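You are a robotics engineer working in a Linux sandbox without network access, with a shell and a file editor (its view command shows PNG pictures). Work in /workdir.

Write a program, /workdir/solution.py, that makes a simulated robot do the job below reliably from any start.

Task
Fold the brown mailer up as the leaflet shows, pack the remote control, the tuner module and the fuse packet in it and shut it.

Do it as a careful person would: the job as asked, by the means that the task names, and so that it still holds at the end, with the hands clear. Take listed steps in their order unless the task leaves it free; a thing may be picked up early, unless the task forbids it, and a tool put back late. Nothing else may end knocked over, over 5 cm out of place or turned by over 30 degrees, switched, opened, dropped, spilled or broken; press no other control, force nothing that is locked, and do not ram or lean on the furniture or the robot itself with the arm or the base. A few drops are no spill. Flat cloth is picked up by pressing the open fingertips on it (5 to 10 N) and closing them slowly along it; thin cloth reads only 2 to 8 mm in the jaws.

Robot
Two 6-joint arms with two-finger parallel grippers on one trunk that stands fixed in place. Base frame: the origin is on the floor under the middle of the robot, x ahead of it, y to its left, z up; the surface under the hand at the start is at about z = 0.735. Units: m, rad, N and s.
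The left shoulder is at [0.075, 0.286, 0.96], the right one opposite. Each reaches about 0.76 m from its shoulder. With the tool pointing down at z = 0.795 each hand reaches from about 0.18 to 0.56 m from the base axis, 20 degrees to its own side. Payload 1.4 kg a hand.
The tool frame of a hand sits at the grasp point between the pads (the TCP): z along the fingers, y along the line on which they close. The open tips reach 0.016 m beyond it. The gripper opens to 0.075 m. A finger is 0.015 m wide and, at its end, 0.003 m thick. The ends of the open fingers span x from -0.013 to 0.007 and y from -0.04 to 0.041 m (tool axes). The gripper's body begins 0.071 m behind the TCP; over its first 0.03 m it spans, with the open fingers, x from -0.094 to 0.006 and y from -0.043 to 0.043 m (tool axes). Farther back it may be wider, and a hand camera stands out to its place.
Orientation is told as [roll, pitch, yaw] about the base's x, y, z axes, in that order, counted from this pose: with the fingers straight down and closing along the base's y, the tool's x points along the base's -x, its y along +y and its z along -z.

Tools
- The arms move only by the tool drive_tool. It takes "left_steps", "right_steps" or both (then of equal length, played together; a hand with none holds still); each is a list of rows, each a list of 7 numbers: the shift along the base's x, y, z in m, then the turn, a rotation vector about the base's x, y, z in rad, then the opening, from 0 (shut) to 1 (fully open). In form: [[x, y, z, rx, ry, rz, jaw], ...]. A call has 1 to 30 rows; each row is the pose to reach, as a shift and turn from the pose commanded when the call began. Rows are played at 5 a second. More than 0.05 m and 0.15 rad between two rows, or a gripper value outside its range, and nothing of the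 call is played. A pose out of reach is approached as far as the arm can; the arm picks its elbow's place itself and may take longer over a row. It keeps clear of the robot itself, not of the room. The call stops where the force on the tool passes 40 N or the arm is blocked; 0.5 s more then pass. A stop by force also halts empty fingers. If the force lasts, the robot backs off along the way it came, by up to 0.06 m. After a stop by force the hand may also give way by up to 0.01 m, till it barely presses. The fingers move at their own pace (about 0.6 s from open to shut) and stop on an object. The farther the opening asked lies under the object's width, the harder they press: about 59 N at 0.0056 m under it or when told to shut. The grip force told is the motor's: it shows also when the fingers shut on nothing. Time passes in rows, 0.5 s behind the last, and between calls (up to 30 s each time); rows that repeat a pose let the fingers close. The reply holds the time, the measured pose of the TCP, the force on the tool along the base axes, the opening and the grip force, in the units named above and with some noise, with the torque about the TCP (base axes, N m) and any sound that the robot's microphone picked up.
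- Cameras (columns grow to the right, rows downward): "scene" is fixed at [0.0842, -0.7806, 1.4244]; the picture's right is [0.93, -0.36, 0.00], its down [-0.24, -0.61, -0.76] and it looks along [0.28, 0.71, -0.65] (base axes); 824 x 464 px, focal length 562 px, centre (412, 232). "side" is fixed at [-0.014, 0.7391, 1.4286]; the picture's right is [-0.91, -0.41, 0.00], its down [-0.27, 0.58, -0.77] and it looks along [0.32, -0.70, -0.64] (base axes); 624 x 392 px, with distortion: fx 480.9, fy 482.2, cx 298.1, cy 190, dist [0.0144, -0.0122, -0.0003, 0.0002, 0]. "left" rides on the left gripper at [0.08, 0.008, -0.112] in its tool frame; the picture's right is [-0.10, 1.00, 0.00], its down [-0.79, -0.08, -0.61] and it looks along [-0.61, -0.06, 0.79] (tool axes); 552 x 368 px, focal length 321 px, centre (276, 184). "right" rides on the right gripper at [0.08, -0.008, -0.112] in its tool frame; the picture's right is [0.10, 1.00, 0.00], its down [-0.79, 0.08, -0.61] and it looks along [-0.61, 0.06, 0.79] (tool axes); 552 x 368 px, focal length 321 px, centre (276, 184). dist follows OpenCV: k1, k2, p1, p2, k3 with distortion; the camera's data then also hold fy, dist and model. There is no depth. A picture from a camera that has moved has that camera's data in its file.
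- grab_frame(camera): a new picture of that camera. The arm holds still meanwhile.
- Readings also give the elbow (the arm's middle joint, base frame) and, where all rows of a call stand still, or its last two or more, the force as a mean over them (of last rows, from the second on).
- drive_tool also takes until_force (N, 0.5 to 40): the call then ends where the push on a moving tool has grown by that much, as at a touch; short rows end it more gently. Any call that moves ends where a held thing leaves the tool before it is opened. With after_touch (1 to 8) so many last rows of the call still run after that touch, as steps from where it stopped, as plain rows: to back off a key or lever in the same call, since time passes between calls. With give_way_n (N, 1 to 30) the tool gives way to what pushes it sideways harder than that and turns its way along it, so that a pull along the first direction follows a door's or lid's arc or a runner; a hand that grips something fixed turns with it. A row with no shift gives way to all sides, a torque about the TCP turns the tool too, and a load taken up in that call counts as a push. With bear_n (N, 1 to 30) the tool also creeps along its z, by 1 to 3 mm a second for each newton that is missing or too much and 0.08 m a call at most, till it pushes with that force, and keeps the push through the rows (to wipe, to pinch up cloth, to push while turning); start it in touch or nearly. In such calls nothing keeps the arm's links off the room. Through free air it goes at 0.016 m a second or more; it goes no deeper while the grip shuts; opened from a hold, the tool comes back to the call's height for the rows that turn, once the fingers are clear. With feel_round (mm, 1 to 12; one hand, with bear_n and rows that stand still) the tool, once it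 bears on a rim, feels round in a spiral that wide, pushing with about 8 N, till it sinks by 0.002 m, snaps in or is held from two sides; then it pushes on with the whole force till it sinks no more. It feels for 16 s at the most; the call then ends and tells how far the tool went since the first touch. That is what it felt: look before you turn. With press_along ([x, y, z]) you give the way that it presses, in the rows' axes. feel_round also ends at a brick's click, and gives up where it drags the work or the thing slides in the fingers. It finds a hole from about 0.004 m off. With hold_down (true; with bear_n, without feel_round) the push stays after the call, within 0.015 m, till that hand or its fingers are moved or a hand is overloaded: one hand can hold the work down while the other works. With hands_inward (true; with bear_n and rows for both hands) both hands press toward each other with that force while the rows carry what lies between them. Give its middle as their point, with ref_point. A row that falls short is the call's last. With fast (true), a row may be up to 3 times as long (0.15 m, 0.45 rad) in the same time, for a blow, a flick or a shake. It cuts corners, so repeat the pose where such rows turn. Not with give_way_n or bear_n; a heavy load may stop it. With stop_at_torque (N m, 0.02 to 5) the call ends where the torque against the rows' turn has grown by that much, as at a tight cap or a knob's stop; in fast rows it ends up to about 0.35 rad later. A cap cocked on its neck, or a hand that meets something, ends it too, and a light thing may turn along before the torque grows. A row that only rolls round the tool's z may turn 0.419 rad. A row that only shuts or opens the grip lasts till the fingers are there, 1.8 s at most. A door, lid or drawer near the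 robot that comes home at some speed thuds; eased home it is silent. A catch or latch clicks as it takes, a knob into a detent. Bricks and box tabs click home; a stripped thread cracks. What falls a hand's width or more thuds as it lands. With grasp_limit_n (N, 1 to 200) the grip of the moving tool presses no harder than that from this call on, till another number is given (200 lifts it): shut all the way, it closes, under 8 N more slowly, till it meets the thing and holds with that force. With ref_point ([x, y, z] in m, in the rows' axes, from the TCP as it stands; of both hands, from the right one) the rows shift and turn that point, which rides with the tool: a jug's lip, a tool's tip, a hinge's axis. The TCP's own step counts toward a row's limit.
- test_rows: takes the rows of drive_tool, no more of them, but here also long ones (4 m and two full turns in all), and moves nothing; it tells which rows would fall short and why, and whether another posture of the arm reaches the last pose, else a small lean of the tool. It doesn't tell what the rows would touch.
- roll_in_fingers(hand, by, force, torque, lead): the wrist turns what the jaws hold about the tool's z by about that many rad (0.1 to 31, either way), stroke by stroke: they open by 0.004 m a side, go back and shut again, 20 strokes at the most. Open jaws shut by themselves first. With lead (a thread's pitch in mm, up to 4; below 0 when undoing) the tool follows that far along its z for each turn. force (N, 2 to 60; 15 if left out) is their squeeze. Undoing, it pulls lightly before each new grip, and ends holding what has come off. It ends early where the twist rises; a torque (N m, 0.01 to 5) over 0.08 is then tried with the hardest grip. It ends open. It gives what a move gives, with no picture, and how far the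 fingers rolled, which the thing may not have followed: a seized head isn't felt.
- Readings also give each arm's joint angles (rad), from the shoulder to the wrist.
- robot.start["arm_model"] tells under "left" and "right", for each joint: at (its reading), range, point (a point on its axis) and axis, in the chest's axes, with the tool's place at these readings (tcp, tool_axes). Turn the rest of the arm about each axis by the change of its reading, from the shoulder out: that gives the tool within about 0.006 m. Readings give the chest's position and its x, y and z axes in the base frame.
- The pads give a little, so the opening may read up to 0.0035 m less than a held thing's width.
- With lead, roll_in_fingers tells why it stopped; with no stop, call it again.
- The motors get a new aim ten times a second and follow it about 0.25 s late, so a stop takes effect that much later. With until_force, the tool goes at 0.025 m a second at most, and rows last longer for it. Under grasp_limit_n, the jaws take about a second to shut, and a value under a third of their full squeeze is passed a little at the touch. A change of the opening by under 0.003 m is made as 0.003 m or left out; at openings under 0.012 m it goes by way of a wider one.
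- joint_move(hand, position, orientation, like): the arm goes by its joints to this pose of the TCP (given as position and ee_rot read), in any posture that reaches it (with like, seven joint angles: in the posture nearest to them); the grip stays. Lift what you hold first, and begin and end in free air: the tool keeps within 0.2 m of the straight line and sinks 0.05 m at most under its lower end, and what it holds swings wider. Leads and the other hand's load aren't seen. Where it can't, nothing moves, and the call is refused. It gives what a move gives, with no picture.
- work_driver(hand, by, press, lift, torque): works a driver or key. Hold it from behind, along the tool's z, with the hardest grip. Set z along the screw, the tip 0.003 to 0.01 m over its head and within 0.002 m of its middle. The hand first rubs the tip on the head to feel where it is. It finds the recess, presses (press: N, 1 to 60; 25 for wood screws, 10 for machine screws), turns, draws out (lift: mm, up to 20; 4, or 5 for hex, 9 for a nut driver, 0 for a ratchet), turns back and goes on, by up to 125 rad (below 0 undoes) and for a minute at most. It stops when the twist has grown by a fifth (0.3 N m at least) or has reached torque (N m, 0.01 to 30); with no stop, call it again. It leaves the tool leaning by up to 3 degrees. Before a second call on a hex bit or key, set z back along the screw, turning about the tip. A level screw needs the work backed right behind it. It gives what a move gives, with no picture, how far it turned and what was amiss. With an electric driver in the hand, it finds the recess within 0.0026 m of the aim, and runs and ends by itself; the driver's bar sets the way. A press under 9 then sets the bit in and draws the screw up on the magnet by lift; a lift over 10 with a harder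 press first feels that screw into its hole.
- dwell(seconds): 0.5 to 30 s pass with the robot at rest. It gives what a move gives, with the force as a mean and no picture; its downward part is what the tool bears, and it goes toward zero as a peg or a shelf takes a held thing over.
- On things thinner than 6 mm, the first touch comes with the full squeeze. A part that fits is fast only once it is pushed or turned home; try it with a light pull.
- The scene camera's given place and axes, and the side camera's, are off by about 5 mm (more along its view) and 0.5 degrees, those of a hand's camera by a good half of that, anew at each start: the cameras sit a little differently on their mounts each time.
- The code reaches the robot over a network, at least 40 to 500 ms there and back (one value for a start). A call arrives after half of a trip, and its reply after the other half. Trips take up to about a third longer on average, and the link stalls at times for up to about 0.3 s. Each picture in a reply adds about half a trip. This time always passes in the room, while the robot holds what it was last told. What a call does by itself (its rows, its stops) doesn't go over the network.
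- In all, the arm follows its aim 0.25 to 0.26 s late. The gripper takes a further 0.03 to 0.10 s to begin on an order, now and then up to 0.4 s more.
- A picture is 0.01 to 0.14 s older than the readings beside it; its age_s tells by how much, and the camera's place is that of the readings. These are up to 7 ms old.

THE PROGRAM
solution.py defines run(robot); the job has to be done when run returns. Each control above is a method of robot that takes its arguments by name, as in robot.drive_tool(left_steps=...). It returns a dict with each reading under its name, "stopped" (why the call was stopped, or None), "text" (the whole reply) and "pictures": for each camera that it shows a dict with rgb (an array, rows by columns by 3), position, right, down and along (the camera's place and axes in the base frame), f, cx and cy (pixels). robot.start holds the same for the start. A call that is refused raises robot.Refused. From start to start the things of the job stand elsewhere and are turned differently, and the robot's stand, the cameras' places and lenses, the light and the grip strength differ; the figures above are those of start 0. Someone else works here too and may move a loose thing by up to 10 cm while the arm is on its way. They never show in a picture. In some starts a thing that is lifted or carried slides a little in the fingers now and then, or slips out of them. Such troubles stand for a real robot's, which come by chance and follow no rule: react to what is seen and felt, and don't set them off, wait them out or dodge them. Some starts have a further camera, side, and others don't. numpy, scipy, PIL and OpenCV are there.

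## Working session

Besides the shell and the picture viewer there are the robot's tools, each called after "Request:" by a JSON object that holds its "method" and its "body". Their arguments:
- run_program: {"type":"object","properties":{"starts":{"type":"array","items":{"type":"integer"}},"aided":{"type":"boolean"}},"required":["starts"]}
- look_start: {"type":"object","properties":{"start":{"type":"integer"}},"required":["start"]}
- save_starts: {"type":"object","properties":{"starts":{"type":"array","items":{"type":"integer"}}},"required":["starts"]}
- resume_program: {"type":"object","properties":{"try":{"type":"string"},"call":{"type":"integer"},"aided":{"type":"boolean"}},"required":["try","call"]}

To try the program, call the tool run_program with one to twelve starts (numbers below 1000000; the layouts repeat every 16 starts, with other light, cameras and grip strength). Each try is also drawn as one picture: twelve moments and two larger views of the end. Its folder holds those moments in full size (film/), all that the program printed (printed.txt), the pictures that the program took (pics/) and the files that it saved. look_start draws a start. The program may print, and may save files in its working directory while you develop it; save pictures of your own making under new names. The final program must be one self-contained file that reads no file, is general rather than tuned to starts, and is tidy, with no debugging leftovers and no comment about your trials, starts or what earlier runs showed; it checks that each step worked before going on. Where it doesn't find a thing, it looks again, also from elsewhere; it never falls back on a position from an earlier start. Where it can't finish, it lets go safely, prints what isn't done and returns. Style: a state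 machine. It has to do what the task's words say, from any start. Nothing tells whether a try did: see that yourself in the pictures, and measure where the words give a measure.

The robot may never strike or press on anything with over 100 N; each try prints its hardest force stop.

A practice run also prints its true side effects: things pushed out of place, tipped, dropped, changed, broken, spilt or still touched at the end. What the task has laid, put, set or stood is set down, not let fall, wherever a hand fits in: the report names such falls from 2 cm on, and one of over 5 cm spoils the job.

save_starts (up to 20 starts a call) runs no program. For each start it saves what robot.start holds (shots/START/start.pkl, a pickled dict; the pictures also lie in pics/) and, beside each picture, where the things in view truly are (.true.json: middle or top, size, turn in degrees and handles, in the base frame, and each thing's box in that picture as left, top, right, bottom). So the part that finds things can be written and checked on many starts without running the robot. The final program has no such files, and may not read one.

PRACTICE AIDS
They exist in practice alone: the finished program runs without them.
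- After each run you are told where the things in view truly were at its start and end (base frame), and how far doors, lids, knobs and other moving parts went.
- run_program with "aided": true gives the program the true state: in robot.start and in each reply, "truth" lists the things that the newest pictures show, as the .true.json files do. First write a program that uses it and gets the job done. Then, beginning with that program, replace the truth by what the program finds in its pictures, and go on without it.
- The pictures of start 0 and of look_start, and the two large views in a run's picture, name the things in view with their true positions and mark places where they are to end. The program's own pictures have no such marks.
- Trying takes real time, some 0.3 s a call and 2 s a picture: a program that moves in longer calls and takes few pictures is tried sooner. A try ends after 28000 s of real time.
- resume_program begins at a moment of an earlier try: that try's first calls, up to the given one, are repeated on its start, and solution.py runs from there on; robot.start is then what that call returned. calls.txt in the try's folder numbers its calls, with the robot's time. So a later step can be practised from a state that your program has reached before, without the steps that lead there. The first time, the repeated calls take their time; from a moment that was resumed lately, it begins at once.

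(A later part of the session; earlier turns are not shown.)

```bash
cd /workdir/dev; cat kin.py; cat vis.py; cat dbg.py; cat mk.py; cat lg.sh; cat many.sh; cat s1.py; cat st.py
```

```text
import re

import cv2
import numpy as np
from scipy.spatial.transform import Rotation as Rot

HANDS = ("left", "right")
SIDE = {"left": 1.0, "right": -1.0}
DOWN = np.diag([-1.0, 1.0, -1.0])
WRIST_TO_TCP = np.array([0.044, 0.0, 0.1663])
Q_LOW = np.array([-2.58, -1.535, -1.15, -3.106, -1.535, -2.059])
Q_HIGH = np.array([2.58, 2.059, 1.483, -0.035, 1.535, 2.059])


def rx(a):
    c, s = np.cos(a), np.sin(a)
    return np.array([[1, 0, 0], [0, c, -s], [0, s, c]])


def ry(a):
    c, s = np.cos(a), np.sin(a)
    return np.array([[c, 0, s], [0, 1, 0], [-s, 0, c]])


def rz(a):
    c, s = np.cos(a), np.sin(a)
    return np.array([[c, -s, 0], [s, c, 0], [0, 0, 1]])


def rexp(v):
    return cv2.Rodrigues(np.asarray(v, float))[0]


def rlog(R):
    v = np.array([R[2, 1] - R[1, 2], R[0, 2] - R[2, 0], R[1, 0] - R[0, 1]]) / 2
    sine = np.linalg.norm(v)
    return v * np.arctan2(sine, (np.trace(R) - 1) / 2) / sine if sine > 1e-12 else v


def unit(v):
    v = np.asarray(v, float)
    return v / np.linalg.norm(v)


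def joints_from_reading(hand, a):
    s = SIDE[hand]
    return np.array([-s * a[0], a[1], a[3] - np.pi / 2, a[4] - np.pi / 2, s * (a[5] - np.pi / 2), s * a[6]])


def chain(hand, q):
    """Points and axes of the six joints, and the tool's position and axes."""
    R1 = rz(q[0])
    p1 = np.array([0.06, 0.3 * SIDE[hand], 0.96])
    p2 = p1 + 0.02 * R1[:, 0]
    p3 = p2 + R1 @ ry(q[1]) @ [0, 0, 0.264]
    p4 = p3 + R1 @ ry(q[1] + q[2]) @ [0.245, 0, 0.06]
    R4 = R1 @ ry(q[1] + q[2] + q[3])
    p5 = p4 - 0.074 * R4[:, 2]
    R5 = R4 @ rx(q[4])
    R = R5 @ rz(q[5]) @ DOWN
    axes = np.array([R1[:, 2], R1[:, 1], R1[:, 1], R1[:, 1], R4[:, 0], R5[:, 2]])
    return np.array([p1, p2, p3, p4, p5, p5]), axes, p5 + R @ WRIST_TO_TCP, R


def fk(hand, q):
    return chain(hand, q)[2:]


def ik(hand, p, R):
    """Joint angles for a TCP pose, or None where the arm is too short for it."""
    w = p - R @ WRIST_TO_TCP - [0.06, 0.3 * SIDE[hand], 0.96]
    q1 = np.arctan2(w[1], w[0])
    M = rz(-q1) @ R @ DOWN
    q5 = -np.arcsin(np.clip(M[1, 2], -1, 1))
    pitch = np.arctan2(M[0, 2], M[2, 2])
    q6 = np.arctan2(M[1, 0], M[1, 1])
    r = np.hypot(w[0], w[1]) - 0.02 + 0.074 * np.sin(pitch)
    z = w[2] + 0.074 * np.cos(pitch)
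    upper, fore, d = 0.264, np.hypot(0.245, 0.06), np.hypot(r, z)
    if not 0.1 < d < upper + fore - 0.002:
        return None
    bend = np.arccos((d * d - upper ** 2 - fore ** 2) / (2 * upper * fore))
    q2 = np.arctan2(r, z) - np.arctan2(fore * np.sin(bend), upper + fore * np.cos(bend))
    q3 = bend - np.arctan2(0.245, 0.06)
    return np.array([q1, q2, q3, pitch - q2 - q3, q5, q6])


def gravity_torque(points, axes, R):
    """Torque of the arm's own weight about each joint."""
    links = ((1.47, (points[1] + points[2]) / 2), (0.98, (points[2] + points[3]) / 2),
             (0.47, 0.3 * points[3] + 0.7 * points[4]), (0.9, points[4] + 0.06 * R[:, 2]))
    torque = np.zeros(6)
    for j in range(1, 5):
        lever = sum(m * (c - points[j]) for m, c in links[j - 1:])
        torque[j] = 9.81 * (lever[0] * axes[j, 1] - lever[1] * axes[j, 0])
    return torque


def tool(z, x):
    """Tool axes with the fingers along z and the camera's side toward x."""
    z = unit(z)
    x = unit(np.asarray(x, float) - z * np.dot(x, z))
    return np.array([x, np.cross(z, x), z]).T


# ---------------------------------------------------------------- pictures of the flat blank
from scipy.ndimage import gaussian_filter1d
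from scipy.optimize import least_squares

BOARD_Z = 0.746
CARD = 0.003
OUTLINE = 1e-3 * np.array([
    (-127, 11), (-127, 95), (-124, 95), (-124, 121), (-109, 146), (-62, 146), (-59, 143), (-59, 98), (-57, 98),
    (-57, 169), (-52.7, 169), (-52.7, 176), (-50, 244), (-39, 244), (-38, 247), (-20, 247), (-19, 244), (19, 244),
    (20, 247), (38, 247), (39, 244), (50, 244), (52.7, 176), (52.7, 169), (57, 169), (57, 98), (59, 98), (59, 143),
    (62, 146), (109, 146), (124, 121), (124, 95), (127, 95), (129, 88), (131.5, 102), (138, 115), (155, 135),
    (176, 149), (207, 149), (230, 87), (237, 87), (237, 83), (283, 83), (295, 78), (301, 65), (301, 0)])
FINGER = 1e-3 * np.array([(8, 0, 15), (-6, 0, 15), (8, 2, 15), (-6, 2, 15), (10, 23, -53), (10, 23, -75),
                          (10, 0, -75), (-60, 0, -75), (-60, 23, -75)])
PALM = 1e-3 * np.array([(x, y, z) for x in (12, -94) for y in (-62, 62) for z in (-64, -100)])
SEEN_TIP = np.array([0.0055, 0.0380, 0.0125])


class View:
    """A picture with its camera; for a hand's camera also the pixels that the gripper hides."""

    def __init__(self, picture):
        self.rgb = picture["rgb"]
        self.C = np.array(picture["position"], float)
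        u, _, v = np.linalg.svd(np.array([picture["right"], picture["down"], picture["along"]], float).T)
        self.R = u @ v
        self.f = np.array([picture["f"], picture.get("fy", picture["f"])], float)
        self.c = np.array([picture["cx"], picture["cy"]], float) - 0.5
        self.dist = np.array(picture.get("dist", np.zeros(5)), float)
        self.smooth = cv2.GaussianBlur(self.rgb.astype(np.float32), (0, 0), 0.7)
        self.brown = self.smooth[..., 0] - self.smooth[..., 2]
        self.free = np.ones(self.rgb.shape[:2], np.float32)

    def project(self, P):
        X = (P - self.C) @ self.R
        xy = X[..., :2] / np.maximum(X[..., 2:], 1e-3)
        r2 = np.minimum((xy ** 2).sum(-1, keepdims=True), 1.5)
        return xy * (1 + self.dist[0] * r2 + self.dist[1] * r2 ** 2) * self.f + self.c

    def ray(self, uv):
        xy = (np.asarray(uv, float) - self.c) / self.f
        return np.concatenate([xy, np.ones_like(xy[..., :1])], -1) @ self.R.T

    @staticmethod
    def sample(image, uv):
        return cv2.remap(image, np.clip(uv, -1e4, 1e4).astype(np.float32), None, cv2.INTER_LINEAR)

    def hide(self, points, margin):
        hull = cv2.convexHull(np.clip(self.project(points), -5e3, 5e3).round().astype(np.int32))
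        cv2.fillConvexPoly(self.free, hull, 0)
        cv2.polylines(self.free, [hull], True, 0, 2 * margin)

    def hide_gripper(self, p, R, gap, margin):
        for s in (1, -1):
            self.hide(((FINGER + [0, gap / 2, 0]) * [1, s, 1]) @ R.T + p, margin)
        self.hide(PALM @ R.T + p, margin)


def outline_points():
    """Points along the flat blank's rim with their outward normals, without the narrow cuts."""
    points, normals = [], []
    for s in (1, -1):
        rim = OUTLINE * [1, s]
        for a, b in zip(rim[:-1], rim[1:]):
            length, t = np.linalg.norm(b - a), unit(b - a)
            for u in np.arange(0.003, length - 0.002, 0.004):
                p = a + t * u
                if not (0.056 < abs(p[0]) < 0.0605 and abs(p[1]) < 0.152):
                    points.append([p[0], p[1], CARD])
                    normals.append([-s * t[1], s * t[0], 0])
    return np.array(points), np.array(normals)


RIM, RIM_NORMAL = outline_points()


def place(pose):
    """Origin and axes of the mailer's frame for a pose (x, y, yaw)."""
    return np.array([pose[0], pose[1], BOARD_Z]), rz(pose[2])


def search_blank(views, centre, reach, yaws):
    """Best pose of the flat blank within reach of centre, and how much of its rim shows there."""
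    cell, half = 0.003, 112
    n = half + int(reach / cell)
    gx, gy = np.meshgrid(*[c + cell * np.arange(-n, n + 1) for c in centre], indexing="ij")
    ground = np.stack([gx, gy, np.full_like(gx, BOARD_Z + CARD)], -1)
    contrast = 0
    for view in views:
        uv = view.project(ground)
        free = (view.sample(view.free, uv) > 0.99).astype(np.float32)
        tint = view.sample(view.brown / (view.smooth[..., 0] + 60), uv)
        around = cv2.GaussianBlur(tint * free, (0, 0), 4) / (cv2.GaussianBlur(free, (0, 0), 4) + 1e-4)
        contrast = contrast + np.tanh((tint - around) / 0.06) * free
    best = (-1, None)
    for yaw in yaws:
        rim = np.vstack([OUTLINE, OUTLINE[::-1] * [1, -1]]) @ rz(yaw)[:2, :2].T
        shape = np.zeros((2 * half + 1,) * 2, np.float32)
        cv2.fillPoly(shape, [((rim[:, ::-1] / cell + half) * 16).round().astype(np.int32)], 1, shift=4)
        shape -= cv2.GaussianBlur(shape, (0, 0), 3)
        score = cv2.matchTemplate(contrast, shape / np.abs(shape).sum(), cv2.TM_CCORR)
        i, j = np.unravel_index(score.argmax(), score.shape)
        if score[i, j] > best[0]:
            best = (score[i, j], np.array([gx[i + half, 0], gy[0, j + half], yaw]))
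    return best[1], best[0]


def fit_camera(view, pose, reaches, loose=(0.03, 0.1)):
    """Moves the view's camera till the flat blank's rim fits; gives the fit's information matrix or None."""
    origin, B = place(pose)
    P, N = RIM @ B.T + origin, RIM_NORMAL @ B.T
    prior, moved = np.diag(np.repeat(loose, 3) ** -2.0), np.zeros(6)
    for reach in reaches:
        uv = view.project(P)
        n = (view.project(P + 1e-4 * np.cross(N, [0, 0, 1])) - uv)[:, ::-1] * [1, -1]
        n /= np.linalg.norm(n, axis=1, keepdims=True) + 1e-12
        n *= np.sign(((view.project(P + 1e-4 * N) - uv) * n).sum(1, keepdims=True))
        s = np.arange(-reach - 1, reach + 1.01, 0.25)
        line = uv[:, None] + n[:, None] * s[:, None]
        free = view.sample(view.free, line) > 0.99
        free = cv2.erode(free.astype(np.uint8), np.ones((1, 13), np.uint8))
        drop = -4 * gaussian_filter1d(view.sample(view.brown, line), 2.5, axis=1, order=1) * free
        k = (drop * np.exp(-0.3 * (s / reach) ** 2)).argmax(1)
        strength, shown = drop[np.arange(len(k)), k], free[:, len(s) // 2] > 0
        if shown.sum() < 40:
            return None
        ok = shown & (np.abs(s[k]) < reach) & (strength > max(2.0, 0.4 * np.percentile(strength[shown], 75)))
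        shifts = [np.broadcast_to(e, P.shape) for e in np.eye(3)] + [np.cross(e, P - view.C) for e in np.eye(3)]
        J = np.array([((view.project(P - 1e-5 * d) - uv) * n).sum(1) * 1e5 for d in shifts]).T[ok]
        miss, step, scale = s[k][ok], np.zeros(6), max(reach / 5, 0.5)
        for spread in (3, 2, 1, 1):
            w = 1 / (1 + ((miss - J @ step) / (spread * scale)) ** 2) / (2.5 * scale) ** 2
            info = J.T @ (J * w[:, None]) + prior
            step = np.linalg.solve(info, J.T @ (w * miss) - prior @ moved)
        moved += step
        view.C, view.R = view.C + step[:3], rexp(step[3:]) @ view.R
    good = (np.abs(miss - J @ step) < 1.0).sum()
    return info if good > max(60, 0.4 * shown.sum()) else None


def find_tips(views, mount_p, mount_R):
    """Where a hand's camera sits in its tool frame, from the open fingertips in several of its pictures."""
    card = np.max([v.brown / np.percentile(v.brown, 90) for v in views], axis=0)
    view, rows, aims = views[0], [], []
    for s in (1, -1):
        tip = SEEN_TIP * [1, s, 1]
        X = (np.array([tip, tip + [-0.006, 0.002 * s, -0.02]]) - mount_p) @ mount_R
        near, root = X[:, :2] / X[:, 2:] * view.f + view.c
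        t = unit(near - root)
        a, b = np.meshgrid(np.arange(-45, 30, 0.25), np.arange(-35, 35.1, 0.5), indexing="ij")
        uv = near + a[..., None] * t + b[..., None] * [t[1], -t[0]]
        patch = View.sample(card, uv)
        labels = cv2.connectedComponents((patch < 0.55 * np.median(patch[-120:])).astype(np.uint8))[1]
        counts = np.bincount(labels[0], minlength=2)[1:]
        finger = labels == counts.argmax() + 1
        end = np.nonzero(finger.any(1))[0]
        if counts.max() == 0 or not 60 < end[-1] < len(patch) - 8:
            return None
        apex = uv[end[-1] - 6][finger[end[-1] - 6]].mean(0) + 1.5 * t
        d = unit(mount_R @ np.append((apex - view.c) / view.f, 1))
        rows.append(np.eye(3) - np.outer(d, d))
        aims.append(rows[-1] @ tip)
    found = np.linalg.lstsq(np.vstack(rows), np.concatenate(aims), rcond=None)[0]
    return found if np.linalg.norm(found - mount_p) < 0.014 else None


import pickle,time
SHORT={'front wall':'front','back wall':'back','lid':'lid','tuck flap':'flap'}
for h in HANDS: SHORT.update({h+' front ear':h+' front ear',h+' back ear':h+' back ear',h+' lid wing':h+' wing',h+' outer wall':h+' outer',h+' wall top':h+' top',h+' inner wall':h+' inner'})
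class Spy:
    """Development wrapper: logs every call with the truth."""
    verbose=False
    def __init__(s,robot,f=None):
        s._r=robot;s.start=robot.start;s.Refused=robot.Refused;s.f=f or open('log.txt','w');s.p=None if f else open('log.pkl','wb');s.T={};s.t=0;s.n=0;s._see(robot.start);s.shown={}
        s._d('start',{},robot.start)
    def _d(s,*x):
        if s.p: pickle.dump(x,s.p);s.p.flush()
    def _see(s,r):
        s.fresh={SHORT.get(t['name'].replace('brown mailer ',''),t['name']):t for t in r.get('truth',[])};s.T.update(s.fresh);s.t=r.get('t',s.t)
    def __getattr__(s,n):
        def f(**k):
            s.n+=1;r=getattr(s._r,n)(**k);s._see(r);s._d(n,k,r)
            if n not in('grab_frame','test_rows'):
                ex=[l for l in r['text'].split('\n') if not l.startswith(('t:','left_','right_','chest','stop')) and 'allow a turn' not in l]
                if s.verbose: s.say('   ',s.angles(),*[h[0]+mm(np.array(r[h+'_contact_force'])/1e3)+'%.0f'%(r[h+'_finger_gap']*1e3) for h in HANDS])
                if ex or r['stopped']: s.say('!',r['stopped'] or '',*ex)
            return r
        return f
    def say(s,*a): print('%.0f'%s.t,*a,file=s.f,flush=True)
    def dump(s,tag,x): s._d('note',tag,x)
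    def angles(s):
        o=[]
        for k,t in s.T.items():
            if 'now' in t and abs(t['now']-s.shown.get(k,0))>2.5: s.shown[k]=t['now'];o.append((''.join(w[0] for w in k.split()) if ' ' in k else k)+'=%.0f'%t['now'])
        return ' '.join(o)
    def pose(s): b=s.T['brown mailer'];return np.array([*b['centre'][:2],np.radians((b['yaw']+180)%180-90)])
def mm(v): return '('+','.join('%.0f'%(x*1e3) for x in v)+')'
def note(g,tag):
    r=g.robot;p=r.pose();b=r.T['brown mailer']
    r.say(tag,*[h[0]+mm(g.at(h)[0]-g.at(h,True)[0])+'F'+mm(g.arms[h].force_read/1e3) for h in HANDS],mm([*p[:2],b['centre'][2]-.747]),'%.0f'%np.degrees(p[2]),r.angles())
"""mk.py FIRST LAST [RUN]: builds solution.py for these steps, resuming from the state that RUN saved."""
import sys,os
from tr import load
a=sys.argv;state=None;exec(open('seq.py').read());names=list(STEPS)
if len(a)>3:
    n,k,state=next(x[2] for x in load(f'../runs/{a[3]}/log.pkl') if x[:2]==('note','state') and x[2][0] in(a[4:] or (a[1],'after '+names[names.index(a[1])-1])));print('call',k)
open('../solution.py','w').write(''.join(open(f+'.py').read() for f in 'kin model vis arm ops dbg real seq runner'.split())+f'FIRST,LAST,STATE={a[1]!r},{a[2]!r},{state!r}\nPRE={os.environ.get("PRE","")!r}\n')
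# lg.sh RUN [lines]: compact logs of all starts of a run
for d in /workdir/runs/$1*; do echo "-- $(basename $d)"; sed -E 's/ l\([^)]*\)F\([^)]*\) r\([^)]*\)F\([^)]*\)//; s/<module>/./; s/\(the readings.*//; s/; the commanded pose.*//' $d/log.txt | grep -v '==' | grep -vE '^[0-9]+ \. \([^)]*\) -?[0-9]+ $' | tail -n ${2:-99} | cut -c1-250; done
# many.sh "layouts" first last lines
for n in $1; do echo $n; done | xargs -P2 -I{} sh -c "OMP_NUM_THREADS=1 FR=/tmp/f{}.pkl python3 s1.py {} $2 $3 > /tmp/o{} 2>&1"
for n in $1; do echo "-- $n"; sed -E 's/ l\([^)]*\)F\([^)]*\) r\([^)]*\)F\([^)]*\)//; s/TOUCH //; s/["{}'"'"']//g' /tmp/o$n | tail -n ${4:-99} | cut -c1-150; done
"""s1.py LAYOUT FIRST LAST: runs these steps of seq.py in the surrogate, from the saved state before FIRST."""
from st import *
exec(open('/workdir/dev/seq.py').read())
n=int(sys.argv[1]);names=list(STEPS);a=names.index(sys.argv[2]) if len(sys.argv)>2 else 0;b=names.index(sys.argv[3]) if len(sys.argv)>3 else len(names)-1
sim,g,j=setup(n,float(os.environ.get('NOISE',0)),seed=n)
MF=('qpos_spring','jnt_stiffness','dof_damping','actuator_forcerange');DF=('qpos','qvel','ctrl');SF=('cmd','gap','hist','peak','latched')
if a:
    M,D,t,Ss,g.arms,g.pose,jd=pickle.load(open(f'/tmp/st_{n}_{names[a]}.pkl','rb'));sim.d.time=t;sim.__dict__.update(Ss);j.__dict__.update(jd);sim.frames=[]
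    for k in MF:getattr(sim.m,k)[:]=M[k]
    for k in DF:getattr(sim.d,k)[:]=D[k]
    g.take(g.robot.dwell(seconds=.1));g.robot.angles()
try:
    for i in range(a,b+1):
        exec(STEPS[names[i]],dict(globals(),H=getattr(j,'H',0),W=getattr(j,'W',0)))
        if i+1<len(names):pickle.dump(({k:getattr(sim.m,k).copy() for k in MF},{k:getattr(sim.d,k).copy() for k in DF},sim.d.time,{k:getattr(sim,k) for k in SF},g.arms,g.pose,{k:v for k,v in j.__dict__.items() if k not in('rig','go')}),open(f'/tmp/st_{n}_{names[i+1]}.pkl','wb'))
except Trouble as e:
    import traceback;print('TROUBLE',e,[f'{f.name}:{f.lineno}' for f in traceback.extract_tb(e.__traceback__) if f.filename=='ops'])
finally: pickle.dump(sim.frames,open(os.environ.get('FR','/tmp/frames.pkl'),'wb'))
"""Runs the steps in the surrogate."""
from sur import *
import inspect,copy
for f in('vis','arm','ops','dbg'):exec(compile(open(f'/workdir/dev/{f}.py').read(),f,'exec'))
class J(Job):
    noise=0
    def find(s,n):t=s.rig.robot.T[n];return np.array(t['centre'][:2])+getattr(s,'offset',np.zeros(3))[:2],np.radians(t['yaw']+90)
    def see(s,*a,**k):
        r=s.rig.robot;g=s.rig;N=r._r.rng.standard_normal
        g.pose=r.pose()+s.noise*N(3)*[1e-3,1e-3,.005];s.angles.update({k:t['now']+s.noise*N() for k,t in r.T.items() if 'now' in t});note(g,inspect.stack()[1].function)
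def setup(n=0,noise=0,out=sys.stdout,**k):
    sim=Sim(n,**k);sim.every=.2;g=Rig(Spy(sim,out));j=J(g);j.noise=noise;g.pose=g.robot.pose()
    for h,a in g.arms.items():a.errors[6:9]=noise*1e-3*sim.rng.standard_normal(3);g.resync(h)
    j.park(HANDS,0)
    return sim,g,j
```

```bash
cd /workdir/dev; cat sur.py; cat an.py pv.py tl.py film.py tr.py
```

```text
"""Surrogate physics for working out motions."""
import numpy as np,mujoco,cv2,pickle,json,glob,sys,os
exec(open('/workdir/dev/kin.py').read());exec(open('/workdir/dev/model.py').read())
LONG={'front':'front wall','back':'back wall','lid':'lid','flap':'tuck flap'}
for h in HANDS: LONG.update({h+' front ear':h+' front ear',h+' back ear':h+' back ear',h+' wing':h+' lid wing',h+' outer':h+' outer wall',h+' top':h+' wall top',h+' inner':h+' inner wall'})
ITEMS={'remote control':(.042,.146,.09,'.8 .8 .8'),'tuner module':(.046,.092,.05,'1 1 .9'),'fuse packet':(.04,.062,.02,'.2 .3 .8')}
def S(v): return ' '.join('%.5f'%x for x in np.ravel(v))
def layout(n):
    return {t['name']:t for f in sorted(glob.glob(f'/workdir/shots/{n%16}/pics/*.true.json')) for t in json.load(open(f))['things']}
def xml(T,mu):
    c=T['brown mailer']['centre'];A=[];X=[];E=[];U=[]
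    def panel(n):
        par,pt,ax,out=PANELS[n];o=out.copy()
        if 'ear' in n:o[:,0]+=np.sign(o[:,0])*.0011*(abs(o[:,0])>.12)
        if 'inner' in n:o[:,1]=np.clip(o[:,1],-.2435,.2435)
        A.append(f'<mesh name="{n}" vertex="{S([o+[0,0,.0011],o-[0,0,.0011]])}"/>');sg=np.append(np.sign(o.mean(0)[:2]),1)*1e-3;odd='ear' in n or 'wing' in n
        Bx=[(sg*(59,95,1.5),sg*(109,146,1.5))] if 'ear' in n else [(sg*(162,87,1.5),sg*(207,147,1.5))] if odd else [(o.min(0),o.max(0))]
        G=''.join(f'<geom type="box" pos="{S((a+b)/2)}" size="{S(abs(b-a)[:2]/2)} .0015" density="{0 if odd else 300}" friction="{mu[0]}" rgba=".8 .6 .4 1"/>' for a,b in Bx)+odd*f'<geom type="mesh" mesh="{n}" density="400" friction="{mu[0]}" rgba=".8 .6 .4 1"/>'
        j=f'<joint name="{n}" pos="{S(pt)}" axis="{S(ax)}" range="-.5 {2.12 if "top" in n or "inner" in n else 3.0 if "ear" in n or "wing" in n else 2.38}" damping=".002" armature="2e-5"/>' if par else '<freejoint name="box"/>'
        return f'<body gravcomp=".5" name="{n}" '+(f'pos="{c[0]} {c[1]} .746" euler="0 0 {np.radians(T["brown mailer"]["yaw"]+90)}"' if not par else '')+f'>{j}{G}'+''.join(panel(k) for k in PANELS if PANELS[k][0]==n)+'</body>'
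    B=panel('base')
    for h in HANDS:
        for a,b in(('outer','front'),('outer','back'),('wing','back')):X.append(f'<exclude body1="{h} {a}" body2="{b}"/>')
        ct=f'contype="{2 if h=="left" else 4}" conaffinity="{5 if h=="left" else 3}" mass="0" rgba="{".3 .4 .3" if h=="left" else ".3 .3 .45"} 1"';F=''
        for s in(1,-1):
            def ring(z,x0,x1,t):return[(x,s*y,z) for x in(x0,x1) for y in(0,t)]
            A.append(f'<mesh name="{h}t{s}" vertex="{S(np.array(ring(.0158,-.006,.007,.0022)+ring(-.018,-.02,.008,.0052))+[0,s*.0008,0])}"/><mesh name="{h}u{s}" vertex="{S(np.array(ring(-.018,-.02,.008,.005)+ring(-.055,-.045,.008,.021)+ring(-.07,-.05,.008,.021))+[0,s*.001,0])}"/>')
            F+=f'<body name="{h} finger{s}" gravcomp="1"><inertial pos="0 0 0" mass=".05" diaginertia="1e-5 1e-5 1e-5"/><joint name="{h}f{s}" type="slide" axis="0 {s} 0" range="-.002 .038" armature="2" damping="200"/><geom type="box" pos=".0005 {s*.0013} -.001" size=".0065 .0013 .017" friction="{mu[1]}" priority="1" {ct}/><geom type="mesh" mesh="{h}t{s}" friction="{mu[1]}" priority="1" {ct}/><geom type="box" pos="{-.001 if s>0 else -.03} {s*.003} -.068" size=".009 .017 .004" friction="{mu[1]}" priority="1" {ct}/><geom type="mesh" mesh="{h}u{s}" friction="{mu[1]}" priority="1" {ct}/></body>'
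        E.append(f'<joint joint1="{h}f1" joint2="{h}f-1" solref=".004 1"/>')
        def body(i,pos,ax,m,com,geo):return f'<body name="{h} link{i}" pos="{pos}" gravcomp="1"><inertial pos="{com}" mass="{m}" diaginertia=".002 .002 .002"/><joint name="{h}{i}" axis="{ax}" armature="{.032 if i<3 else .002}" solreffriction=".004 1" solimpfriction=".999 .999 .001"/>'+''.join(f'<geom {g} {ct}/>' for g in geo)
        B+=body(0,f'.06 {.3*SIDE[h]} .96','0 0 1',.2,'0 0 0',[])+body(1,'.02 0 0','0 1 0',1.47,'0 0 .132',['type="capsule" group="3" fromto="0 0 0 0 0 .264" size=".035"'])+body(2,'0 0 .264','0 1 0',.98,'.12 0 .03',['type="capsule" group="3" fromto=".04 0 .06 .245 0 .06" size=".035"'])+body(3,'.245 0 .06','0 1 0',.47,'0 0 -.05',['type="capsule" fromto="0 0 0 .07 0 -.074" size=".033"'])+body(4,'0 0 -.074','1 0 0',.4,'0 0 0',['type="cylinder" size=".033 .04"'])+body(5,'0 0 0','0 0 1',.4,'0 0 -.08',['type="cylinder" pos="0 0 -.05" size=".035 .02"'])
        B+=f'<body name="{h} palm" pos="-.044 0 -.1663" quat="0 0 1 0"><geom type="box" pos="-.044 0 -.086" size=".05 .044 .015" {ct}/><body name="{h} camera"><geom type="box" pos=".09 0 -.125" euler="0 -.66 0" size=".015 .015 .015" {ct}/><geom type="capsule" fromto="0 0 -.11 .08 0 -.125" size=".007" {ct}/></body>{F}</body>'+'</body>'*6
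        U+=[f'<position joint="{h}{i}" kp="{80 if i<3 else 10}" kv="{5 if i<3 else 1.5}"/>' for i in range(6)]+[f'<position joint="{h}f1" kp="40000" forcerange="-50 100"/>']
    for n,(w,l,m,col) in ITEMS.items():
        t=T[n];B+=f'<body name="{n}" pos="{S(t["centre"])}" euler="0 0 {np.radians(t["yaw"])}"><freejoint name="{n}"/><geom type="box" size="{w/2} {l/2} .008" mass="{m}" friction=".6" rgba="{col} 1"/></body>'
    return f'''<mujoco><compiler angle="radian"/><option timestep=".002" integrator="implicitfast" cone="elliptic" impratio="20" noslip_iterations="0"><flag multiccd="enable"/></option><default><geom solref=".005 1" solimp=".99 .999 .0005"/></default><asset>{"".join(A)}</asset><worldbody>
<geom type="box" pos="{c[0]+.08} {c[1]} .726" size=".235 .43 .02" friction="{mu[2]}" rgba=".45 .45 .45 1"/><geom type="box" pos="{c[0]+.3} 0 .7145" size=".456 .8 .02" rgba=".5 .4 .3 1"/>{B}</worldbody><contact>{"".join(X)}</contact><equality>{"".join(E)}</equality><actuator>{"".join(U)}</actuator></mujoco>'''
BALLS=np.array([(.092,0,-.128,.03),(0,.04,.005,.012),(0,-.04,.005,.012),(-.044,0,-.12,.04)]+[(x,y,-.06,.018) for x in(-.004,-.028,-.05) for y in(-.056,.056)]+[(x,y,-.086,.02) for x in(-.005,-.044,-.083) for y in(-.034,0,.034)])
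def balls(h,q):
    pts,ax,p,R=chain(h,q)
    return np.vstack([BALLS[:,:3]@R.T+p,pts[4],pts[4]+.07*ax[4],pts[3],.7*pts[3]+.3*pts[2]]),np.append(BALLS[:,3],[.04,.038,.045,.045])
def clearance(cmd):
    B={h:balls(h,cmd[h]) for h in HANDS};o={}
    for h,(P,r) in B.items():o[h+'-body']=min((np.hypot(np.maximum(P[:,0]-.14,0),np.maximum(abs(P[:,2]-.825)-.03,0))-r).min(),(np.hypot(P[:,0],P[:,1])-.06-r).min())
    (P,r),(Q,t)=B.values();o['arms']=(np.linalg.norm(P[:,None]-Q,axis=2)-r[:,None]-t).min()
    return o
class Sim:
    Refused=KeyError
    def __init__(s,n=0,mu=eval(os.environ.get('MU','(.75,.8,.75)')),k=float(os.environ.get('K',.6)),seed=0,click=.05,shift=None):
        T=layout(n);s.rng=np.random.default_rng(seed);s.k=k;s.click=click
        if shift is not None:
            d=np.array(shift)-T['brown mailer']['centre'][:2]
            for t in T.values():
                if 'centre' in t:t['centre'][:2]=(t['centre'][:2]+d).tolist()
        s.m=m=mujoco.MjModel.from_xml_string(xml(T,mu));s.d=d=mujoco.MjData(m)
        s.start=pickle.load(open(f'/workdir/shots/{n%16}/start.pkl','rb'))
        s.qa={h:m.joint(h+'0').qposadr[0] for h in HANDS};s.va={h:m.joint(h+'0').dofadr[0] for h in HANDS};s.ua={'left':0,'right':7}
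        s.cn=list(LONG);s.cq=np.array([m.joint(n).qposadr[0] for n in s.cn]);s.cv=np.array([m.joint(n).dofadr[0] for n in s.cn]);s.latched=set()
        s.cj=np.array([m.joint(n).id for n in s.cn]);s.peak=np.full(len(s.cn),.173)
        s.My=np.array([k*np.ptp(PANELS[n][3]@PANELS[n][2])*(2.9 if 'top' in n else 2.4) for n in s.cn]);m.dof_damping[s.cv]=.02*s.My
        s.cmd={};s.gap={};s.fr={h:1+.12*s.rng.standard_normal(6) for h in HANDS};s.frames=[];s.every=0;s.touch=set();s.views=[(-125,35,.55)];s.sound=''
        for h in HANDS:s.put(h,joints_from_reading(h,s.start[h+'_joint angles']),.075)
        s.hist=[];s.wait(.2);s.start.update(s.reply())
    def put(s,h,q,g):
        s.d.qpos[s.qa[h]:s.qa[h]+8]=[*q,g/2,g/2];s.d.ctrl[s.ua[h]:s.ua[h]+7]=[*q,g/2];s.cmd[h]=q;s.gap[h]=g;s.hist=[]
    def setbox(s,ang,rest=None,pose=None):
        for n,a in ang.items():
            i=s.cq[s.cn.index(n)];s.d.qpos[i]=np.radians(a);s.m.qpos_spring[i]=np.radians((rest or {}).get(n,a));s.peak[s.cn.index(n)]=.173+s.m.qpos_spring[i]/.55
        if pose is not None:s.d.qpos[:7]=[pose[0],pose[1],.746,np.cos(pose[2]/2),0,0,np.sin(pose[2]/2)]
    def q(s,h):return s.d.qpos[s.qa[h]:s.qa[h]+6].copy()
    def tick(s):
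        m,d=s.m,s.d;s.hist=(s.hist+[(dict(s.cmd),dict(s.gap))])[-8:];c,g=s.hist[0]
        for h in HANDS:
            u=s.ua[h];d.ctrl[u:u+6]=c[h];d.ctrl[u+6]+=np.clip((g[h]/2 if g[h]>1e-4 else -.002)-d.ctrl[u+6],-.00125,.00125);v=s.va[h]
            load=abs(d.actuator_force[u:u+6]+d.qfrc_gravcomp[v:v+6])
            m.dof_frictionloss[v:v+6]=(np.array([.73,.9,.9,.25,.2,.2])+np.array([0,.17,.17,0,0,0])*load)*s.fr[h]
        q=d.qpos[s.cq];r=m.qpos_spring[s.cq];o=q-r;s.peak=np.maximum(s.peak,abs(q));m.jnt_stiffness[s.cj]=s.My*np.interp(s.peak,[.3,1.2],[1,float(os.environ.get('SOFT',.42))])/(.09+.48*s.peak)
        m.qpos_spring[s.cq]=r+np.sign(o)*(np.maximum(abs(o)-.09-.48*abs(q),0)+.004*np.maximum(np.minimum(abs(o),.09+.48*abs(q))-.116-.333*abs(q),0))
        for h in HANDS:
            i=[s.cn.index(h+x) for x in(' outer',' top',' inner')];a=q[i];y=.098+.071*np.cos(a[0])+.007*np.cos(a[:2].sum())+.069*np.cos(a.sum())
            if a.sum()>4.3 and y>.088 and a[1]>1.3 and h not in s.latched:s.latched.add(h);s.sound+=' a click'
            if h in s.latched:m.qpos_spring[s.cq[i]]=np.pi/2;m.jnt_stiffness[s.cj[i]]=2.;m.dof_damping[s.cv[i]]=.02;m.dof_armature[s.cv[i]]=3e-4
        mujoco.mj_step(m,d,10)
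        for b in m.geom_bodyid[d.contact.geom]:
            n=[m.body(x).name for x in b]
            if any(w in n[0]+n[1] for w in('link','palm','camera')) or all('finger' in x for x in n):s.touch.add('/'.join(n))
        if s.every and round(d.time/.02)%round(s.every/.02)==0:s.snap()
    def wait(s,t):
        for _ in range(round(t/.02)):s.tick()
    def angles(s):return dict(zip(s.cn,np.degrees(s.d.qpos[s.cq])))
    def force(s,h):
        F=np.zeros(3);f=np.zeros(6)
        for i,c in enumerate(s.d.contact):
            for k,sg in((0,-1),(1,1)):
                if s.m.body(s.m.geom_bodyid[c.geom[k]]).name.startswith(h+' finger'):mujoco.mj_contactForce(s.m,s.d,i,f);F+=sg*c.frame.reshape(3,3).T@f[:3]
        return F
    def reply(s,stopped=None):
        r={'t':s.d.time,'stopped':stopped,'text':'t:'+('\nsound:'+s.sound if s.sound else '')+('\nTOUCH '+str(s.touch) if s.touch else '')};s.touch=set();s.sound=''
        for h in HANDS:
            q=s.q(h)+.0022*np.clip((s.cmd[h]-s.q(h))/.005,-1,1);k=SIDE[h]
            r.update({h+'_joint angles':[-k*q[0],q[1],0,q[2]+np.pi/2,q[3]+np.pi/2,k*q[4]+np.pi/2,k*q[5]],h+'_finger_gap':2*s.d.qpos[s.qa[h]+6],h+'_contact_force':s.force(h),h+'_gripper_force':0})
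        r['truth']=[{'name':'brown mailer '+LONG[n],'now':a} for n,a in s.angles().items()]
        for n,b in[('brown mailer','base')]+[(n,n) for n in ITEMS]:
            B=s.d.body(b);R=B.xmat.reshape(3,3);r['truth'].append({'name':n,'centre':(B.xpos+[0,0,.001*(b=='base')]).tolist(),'yaw':np.degrees(np.arctan2(R[1,0],R[0,0]))-90*(b=='base'),'tilt':np.degrees(np.arccos(min(R[2,2],1)))})
        return r
    def drive_tool(s,left_steps=None,right_steps=None,grasp_limit_n=None,**k):
        st={h:x for h,x in zip(HANDS,(left_steps,right_steps)) if x};P={h:fk(h,s.cmd[h]) for h in st};s.wait(.14);near={}
        if grasp_limit_n:
            for h in st:s.m.actuator_forcerange[s.ua[h]+6]=[-2*min(grasp_limit_n,50),100]
        for i in range(len(next(iter(st.values())))):
            a=dict(s.cmd);b={h:ik(h,P[h][0]+st[h][i][:3],rexp(st[h][i][3:6])@P[h][1]) for h in st}
            for h in st:
                if b[h] is None:b[h]=a[h];s.sound+=' out of reach'
                s.gap[h]=st[h][i][6]*.075
            for n,c in clearance({**a,**b}).items():
                if c<min(.012,near.get(n,(1,))[0]/1e3 if n in near else 1):near[n]=(round(c*1e3),i+1)
            for u in range(10):
                for h in st:s.cmd[h]=a[h]+(b[h]-a[h])*(u+1)/10
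                s.tick()
        if near:s.touch.add(str(near))
        s.wait(.5);r=s.reply();s.wait(.14);return r
    def joint_move(s,hand,position,orientation,**k):
        a=s.cmd[hand];b=ik(hand,np.array(position),Rot.from_euler('xyz',orientation).as_matrix()@DOWN)
        for u in range(25):s.cmd[hand]=a+(b-a)*(u+1)/25;s.tick()
        s.wait(.5);return s.reply()
    def dwell(s,seconds):s.wait(seconds);return s.reply()
    def test_rows(s,**k):return {'text':'','stopped':None}
    def grab_frame(s,camera):s.wait(.3);return {**s.reply(),'pictures':s.start['pictures']}
    def snap(s,tag=''):s.frames.append((s.d.qpos.copy(),'%.1f %s'%(s.d.time,tag)))
    def render(s,qpos,view,W=330,H=250,tag=''):
        m=s.m;d=mujoco.MjData(m);d.qpos[:]=qpos;mujoco.mj_kinematics(m,d);az,el=np.radians(view[:2])
        z=-np.array([np.cos(az)*np.cos(el),np.sin(az)*np.cos(el),np.sin(el)]);x=unit(np.cross(z,[0,0,1]));y=np.cross(z,x);C=qpos[:3]+(view[3] if len(view)>3 else [0,0,.06])-2*z*view[2]
        u,v=np.meshgrid(np.arange(W)-W/2,np.arange(H)-H/2);V=z+(u[...,None]*x+v[...,None]*y)/(2.3*W);g=np.zeros(W*H,np.int32);m.bvh_aabb[:m.body_bvhnum.sum(),3:]=3;D=np.zeros(W*H);N=np.zeros(W*H*3)
        mujoco.mj_multiRay(m,d,C,V.ravel(),np.array([1,1,1,0,0,0],np.uint8),1,-1,g,D,N,W*H,10.)
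        im=(m.geom_rgba[g,:3]*(.55+.6*np.clip(N.reshape(-1,3)@unit(-z+[.3,.2,.8]),-.3,1))[:,None]*255).clip(0,255);im[g<0]=230;im=im.reshape(H,W,3).astype(np.uint8);g=g.reshape(H,W)
        im[1:][g[1:]!=g[:-1]]//=2;im[:,1:][g[:,1:]!=g[:,:-1]]//=2;im=im[...,::-1].copy();cv2.putText(im,tag,(3,13),0,.45,(0,0,255),1);return im
    def film(s,name='/workdir/v.png',n=12,t0=0,t1=1e9,views=None,cols=4):
        F=[f for f in s.frames if t0<=float(f[1].split()[0])<=t1];views=views or s.views
        F=[F[i] for i in np.unique(np.linspace(0,len(F)-1,n).round().astype(int))]
        I=[s.render(q,v,tag=t) for q,t in F for v in views];I+=[I[0]*0]*(-len(I)%cols)
        cv2.imwrite(name,np.vstack([np.hstack(I[i:i+cols]) for i in range(0,len(I),cols)]))
if __name__=='__main__':
    import time
    for n in range(16):
        T=layout(n);c=np.array(T['brown mailer']['centre'][:2])
        print(n,c,[(k[:4],((T[k]['centre'][:2]-c)*1e3).round().astype(int).tolist(),T[k]['yaw']) for k in ITEMS if k in T])
    s=Sim(0);t=time.time();s.wait(2);print(time.time()-t);s.snap();s.setbox({'front':90,'back':90,'left back ear':90,'right outer':90,'right top':45,'right inner':45});s.snap();t=time.time();s.film(views=[(-125,35,.55),(-90,10,.9)]);print(time.time()-t)
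"""an.py RUN t0 t1 names...: true angles at each call."""
from tr import *
S={'front':'front wall','back':'back wall','lid':'lid','flap':'tuck flap'}
for h in('left','right'):S.update({h[0]+k:h+' '+v for k,v in dict(fe='front ear',be='back ear',w='lid wing',o='outer wall',t='wall top',i='inner wall').items()})
a=sys.argv
for n,k,r in load('../runs/'+a[1]+'/log.pkl'):
    if n in('drive_tool','dwell') and float(a[2])<=r['t']<=float(a[3]):
        T={t['name'].replace('brown mailer ',''):t for t in r['truth']}
        print('%.0f'%r['t'],*['%s=%.1f'%(x,T[S[x]]['now']) for x in a[4:] if S[x] in T],'gap %.1f %.1f grip %.0f %.0f'%(r['left_finger_gap']*1e3,r['right_finger_gap']*1e3,r['left_gripper_force'],r['right_gripper_force']))
"""pv.py RUN t1 t2 ...: the pictures taken nearest to these times."""
from tr import *
L=[(r.get('t'),k['camera'],r['pictures'][k['camera']]['rgb']) if n=='grab_frame' else (r.get('t'),None,None) for n,k,r in load('../runs/'+sys.argv[1]+'/log.pkl') if n!='note']
P=[];t=0
for T,c,im in L:
    t=T or t
    if c:P.append((t,c,im))
rows=[]
for t in map(float,sys.argv[2:]):
    row=[]
    for cam in('scene','left','right'):
        T,c,im=min((p for p in P if p[1]==cam),key=lambda p:abs(p[0]-t))
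        im=cv2.resize(im[40:374,170:670] if cam=='scene' else im,(450,300),interpolation=cv2.INTER_AREA)[...,::-1].copy();cv2.putText(im,'%.0f %s'%(T,c),(4,14),0,.5,(0,255,255),1);row.append(im)
    rows.append(np.hstack(row))
cv2.imwrite('../v.png',np.vstack(rows))
from sur import *
s=Sim(8);a=sys.argv;last={};t=-9
for q,tag in pickle.load(open('/tmp/frames.pkl','rb')):
    T=float(tag.split()[0])
    if float(a[1])<=T<=float(a[2]) and T>=t+float(a[3])-.01:
        t=T;o=[];B=Rot.from_quat([*q[4:7],q[3]])
        for n,x in zip(s.cn,np.degrees(q[s.cq])):
            if abs(x-last.get(n,0))>2:last[n]=x;o.append((''.join(w[0] for w in n.split()) if ' ' in n else n)+'=%.0f'%x)
        for h in HANDS:
            p,R=fk(h,q[s.qa[h]:s.qa[h]+6]);p=B.inv().apply(p+.015*R[:,2]-q[:3])*1e3;g=q[s.qa[h]+6]*2e3
            if np.abs(np.append(p,g)-last.get(h,0)).max()>1.5:last[h]=np.append(p,g);o.append(h[0].upper()+'(%.0f,%.0f,%.0f|%.0f)'%(*p,g))
        print(t,'%.0f,%.0f,%.0f'%tuple(q[:3]*1e3-[0,0,746]),'%.0f,%.0f,%.0f'%tuple(B.as_euler('xyz',degrees=True)),*o)
from sur import *
s=Sim(int(os.environ.get('N',8)));s.frames=pickle.load(open('/tmp/frames.pkl','rb'));a=sys.argv
s.film(t0=float(a[1]),t1=float(a[2]),n=int(a[3]),views=eval(a[4]) if len(a)>4 else [(-140,30,.5)])
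import pickle,glob,sys,numpy as np
from kin import *
np.set_printoptions(precision=0,suppress=True,linewidth=200)
def load(f):
    o=[]
    with open(f,'rb') as p:
        while 1:
            try:o.append(pickle.load(p))
            except EOFError:return o
def calls(d):
    cmd={};q={}
    for n,k,r in load(d+'/log.pkl'):
        if n in('note','grab_frame','test_rows'):continue
        new={h:joints_from_reading(h,r[h+'_joint angles']) for h in HANDS}
        if n=='joint_move': cmd[k['hand']]=(np.array(k['position']),Rot.from_euler('xyz',k['orientation']).as_matrix()@DOWN)
        if n=='drive_tool':
            for h in HANDS:
                if h+'_steps' in k:
                    p0,R0=cmd[h];P=[(p0+s[:3],rexp(s[3:6])@R0) for s in k[h+'_steps']]
                    bad=r['stopped'] or 'out of reach' in r['text']
                    if not bad: yield h,q[h],np.array([ik(h,*cmd[h])]+[ik(h,*x) for x in P]),new[h],r
                    cmd[h]=fk(h,new[h]) if bad else P[-1]
        q=new
if __name__=='__main__':
  for d in sys.argv[1:]:
    for h,q0,C,q1,r in calls(d):
        pts,ax,p,R=chain(h,q1)
        print('%3.0f'%r['t'],h[0],'cmd-q',(C[-1]-q1)*1e3,'last',(C[-1]-C[-2])*1e3,'moved',(q1-q0)*1e3,'g',gravity_torque(pts,ax,R)[1:5]*10,'z%.0f'%((p[2]-.761)*1e3),np.array(r['left_contact_force']),np.array(r['left_position'])*1e3)
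```

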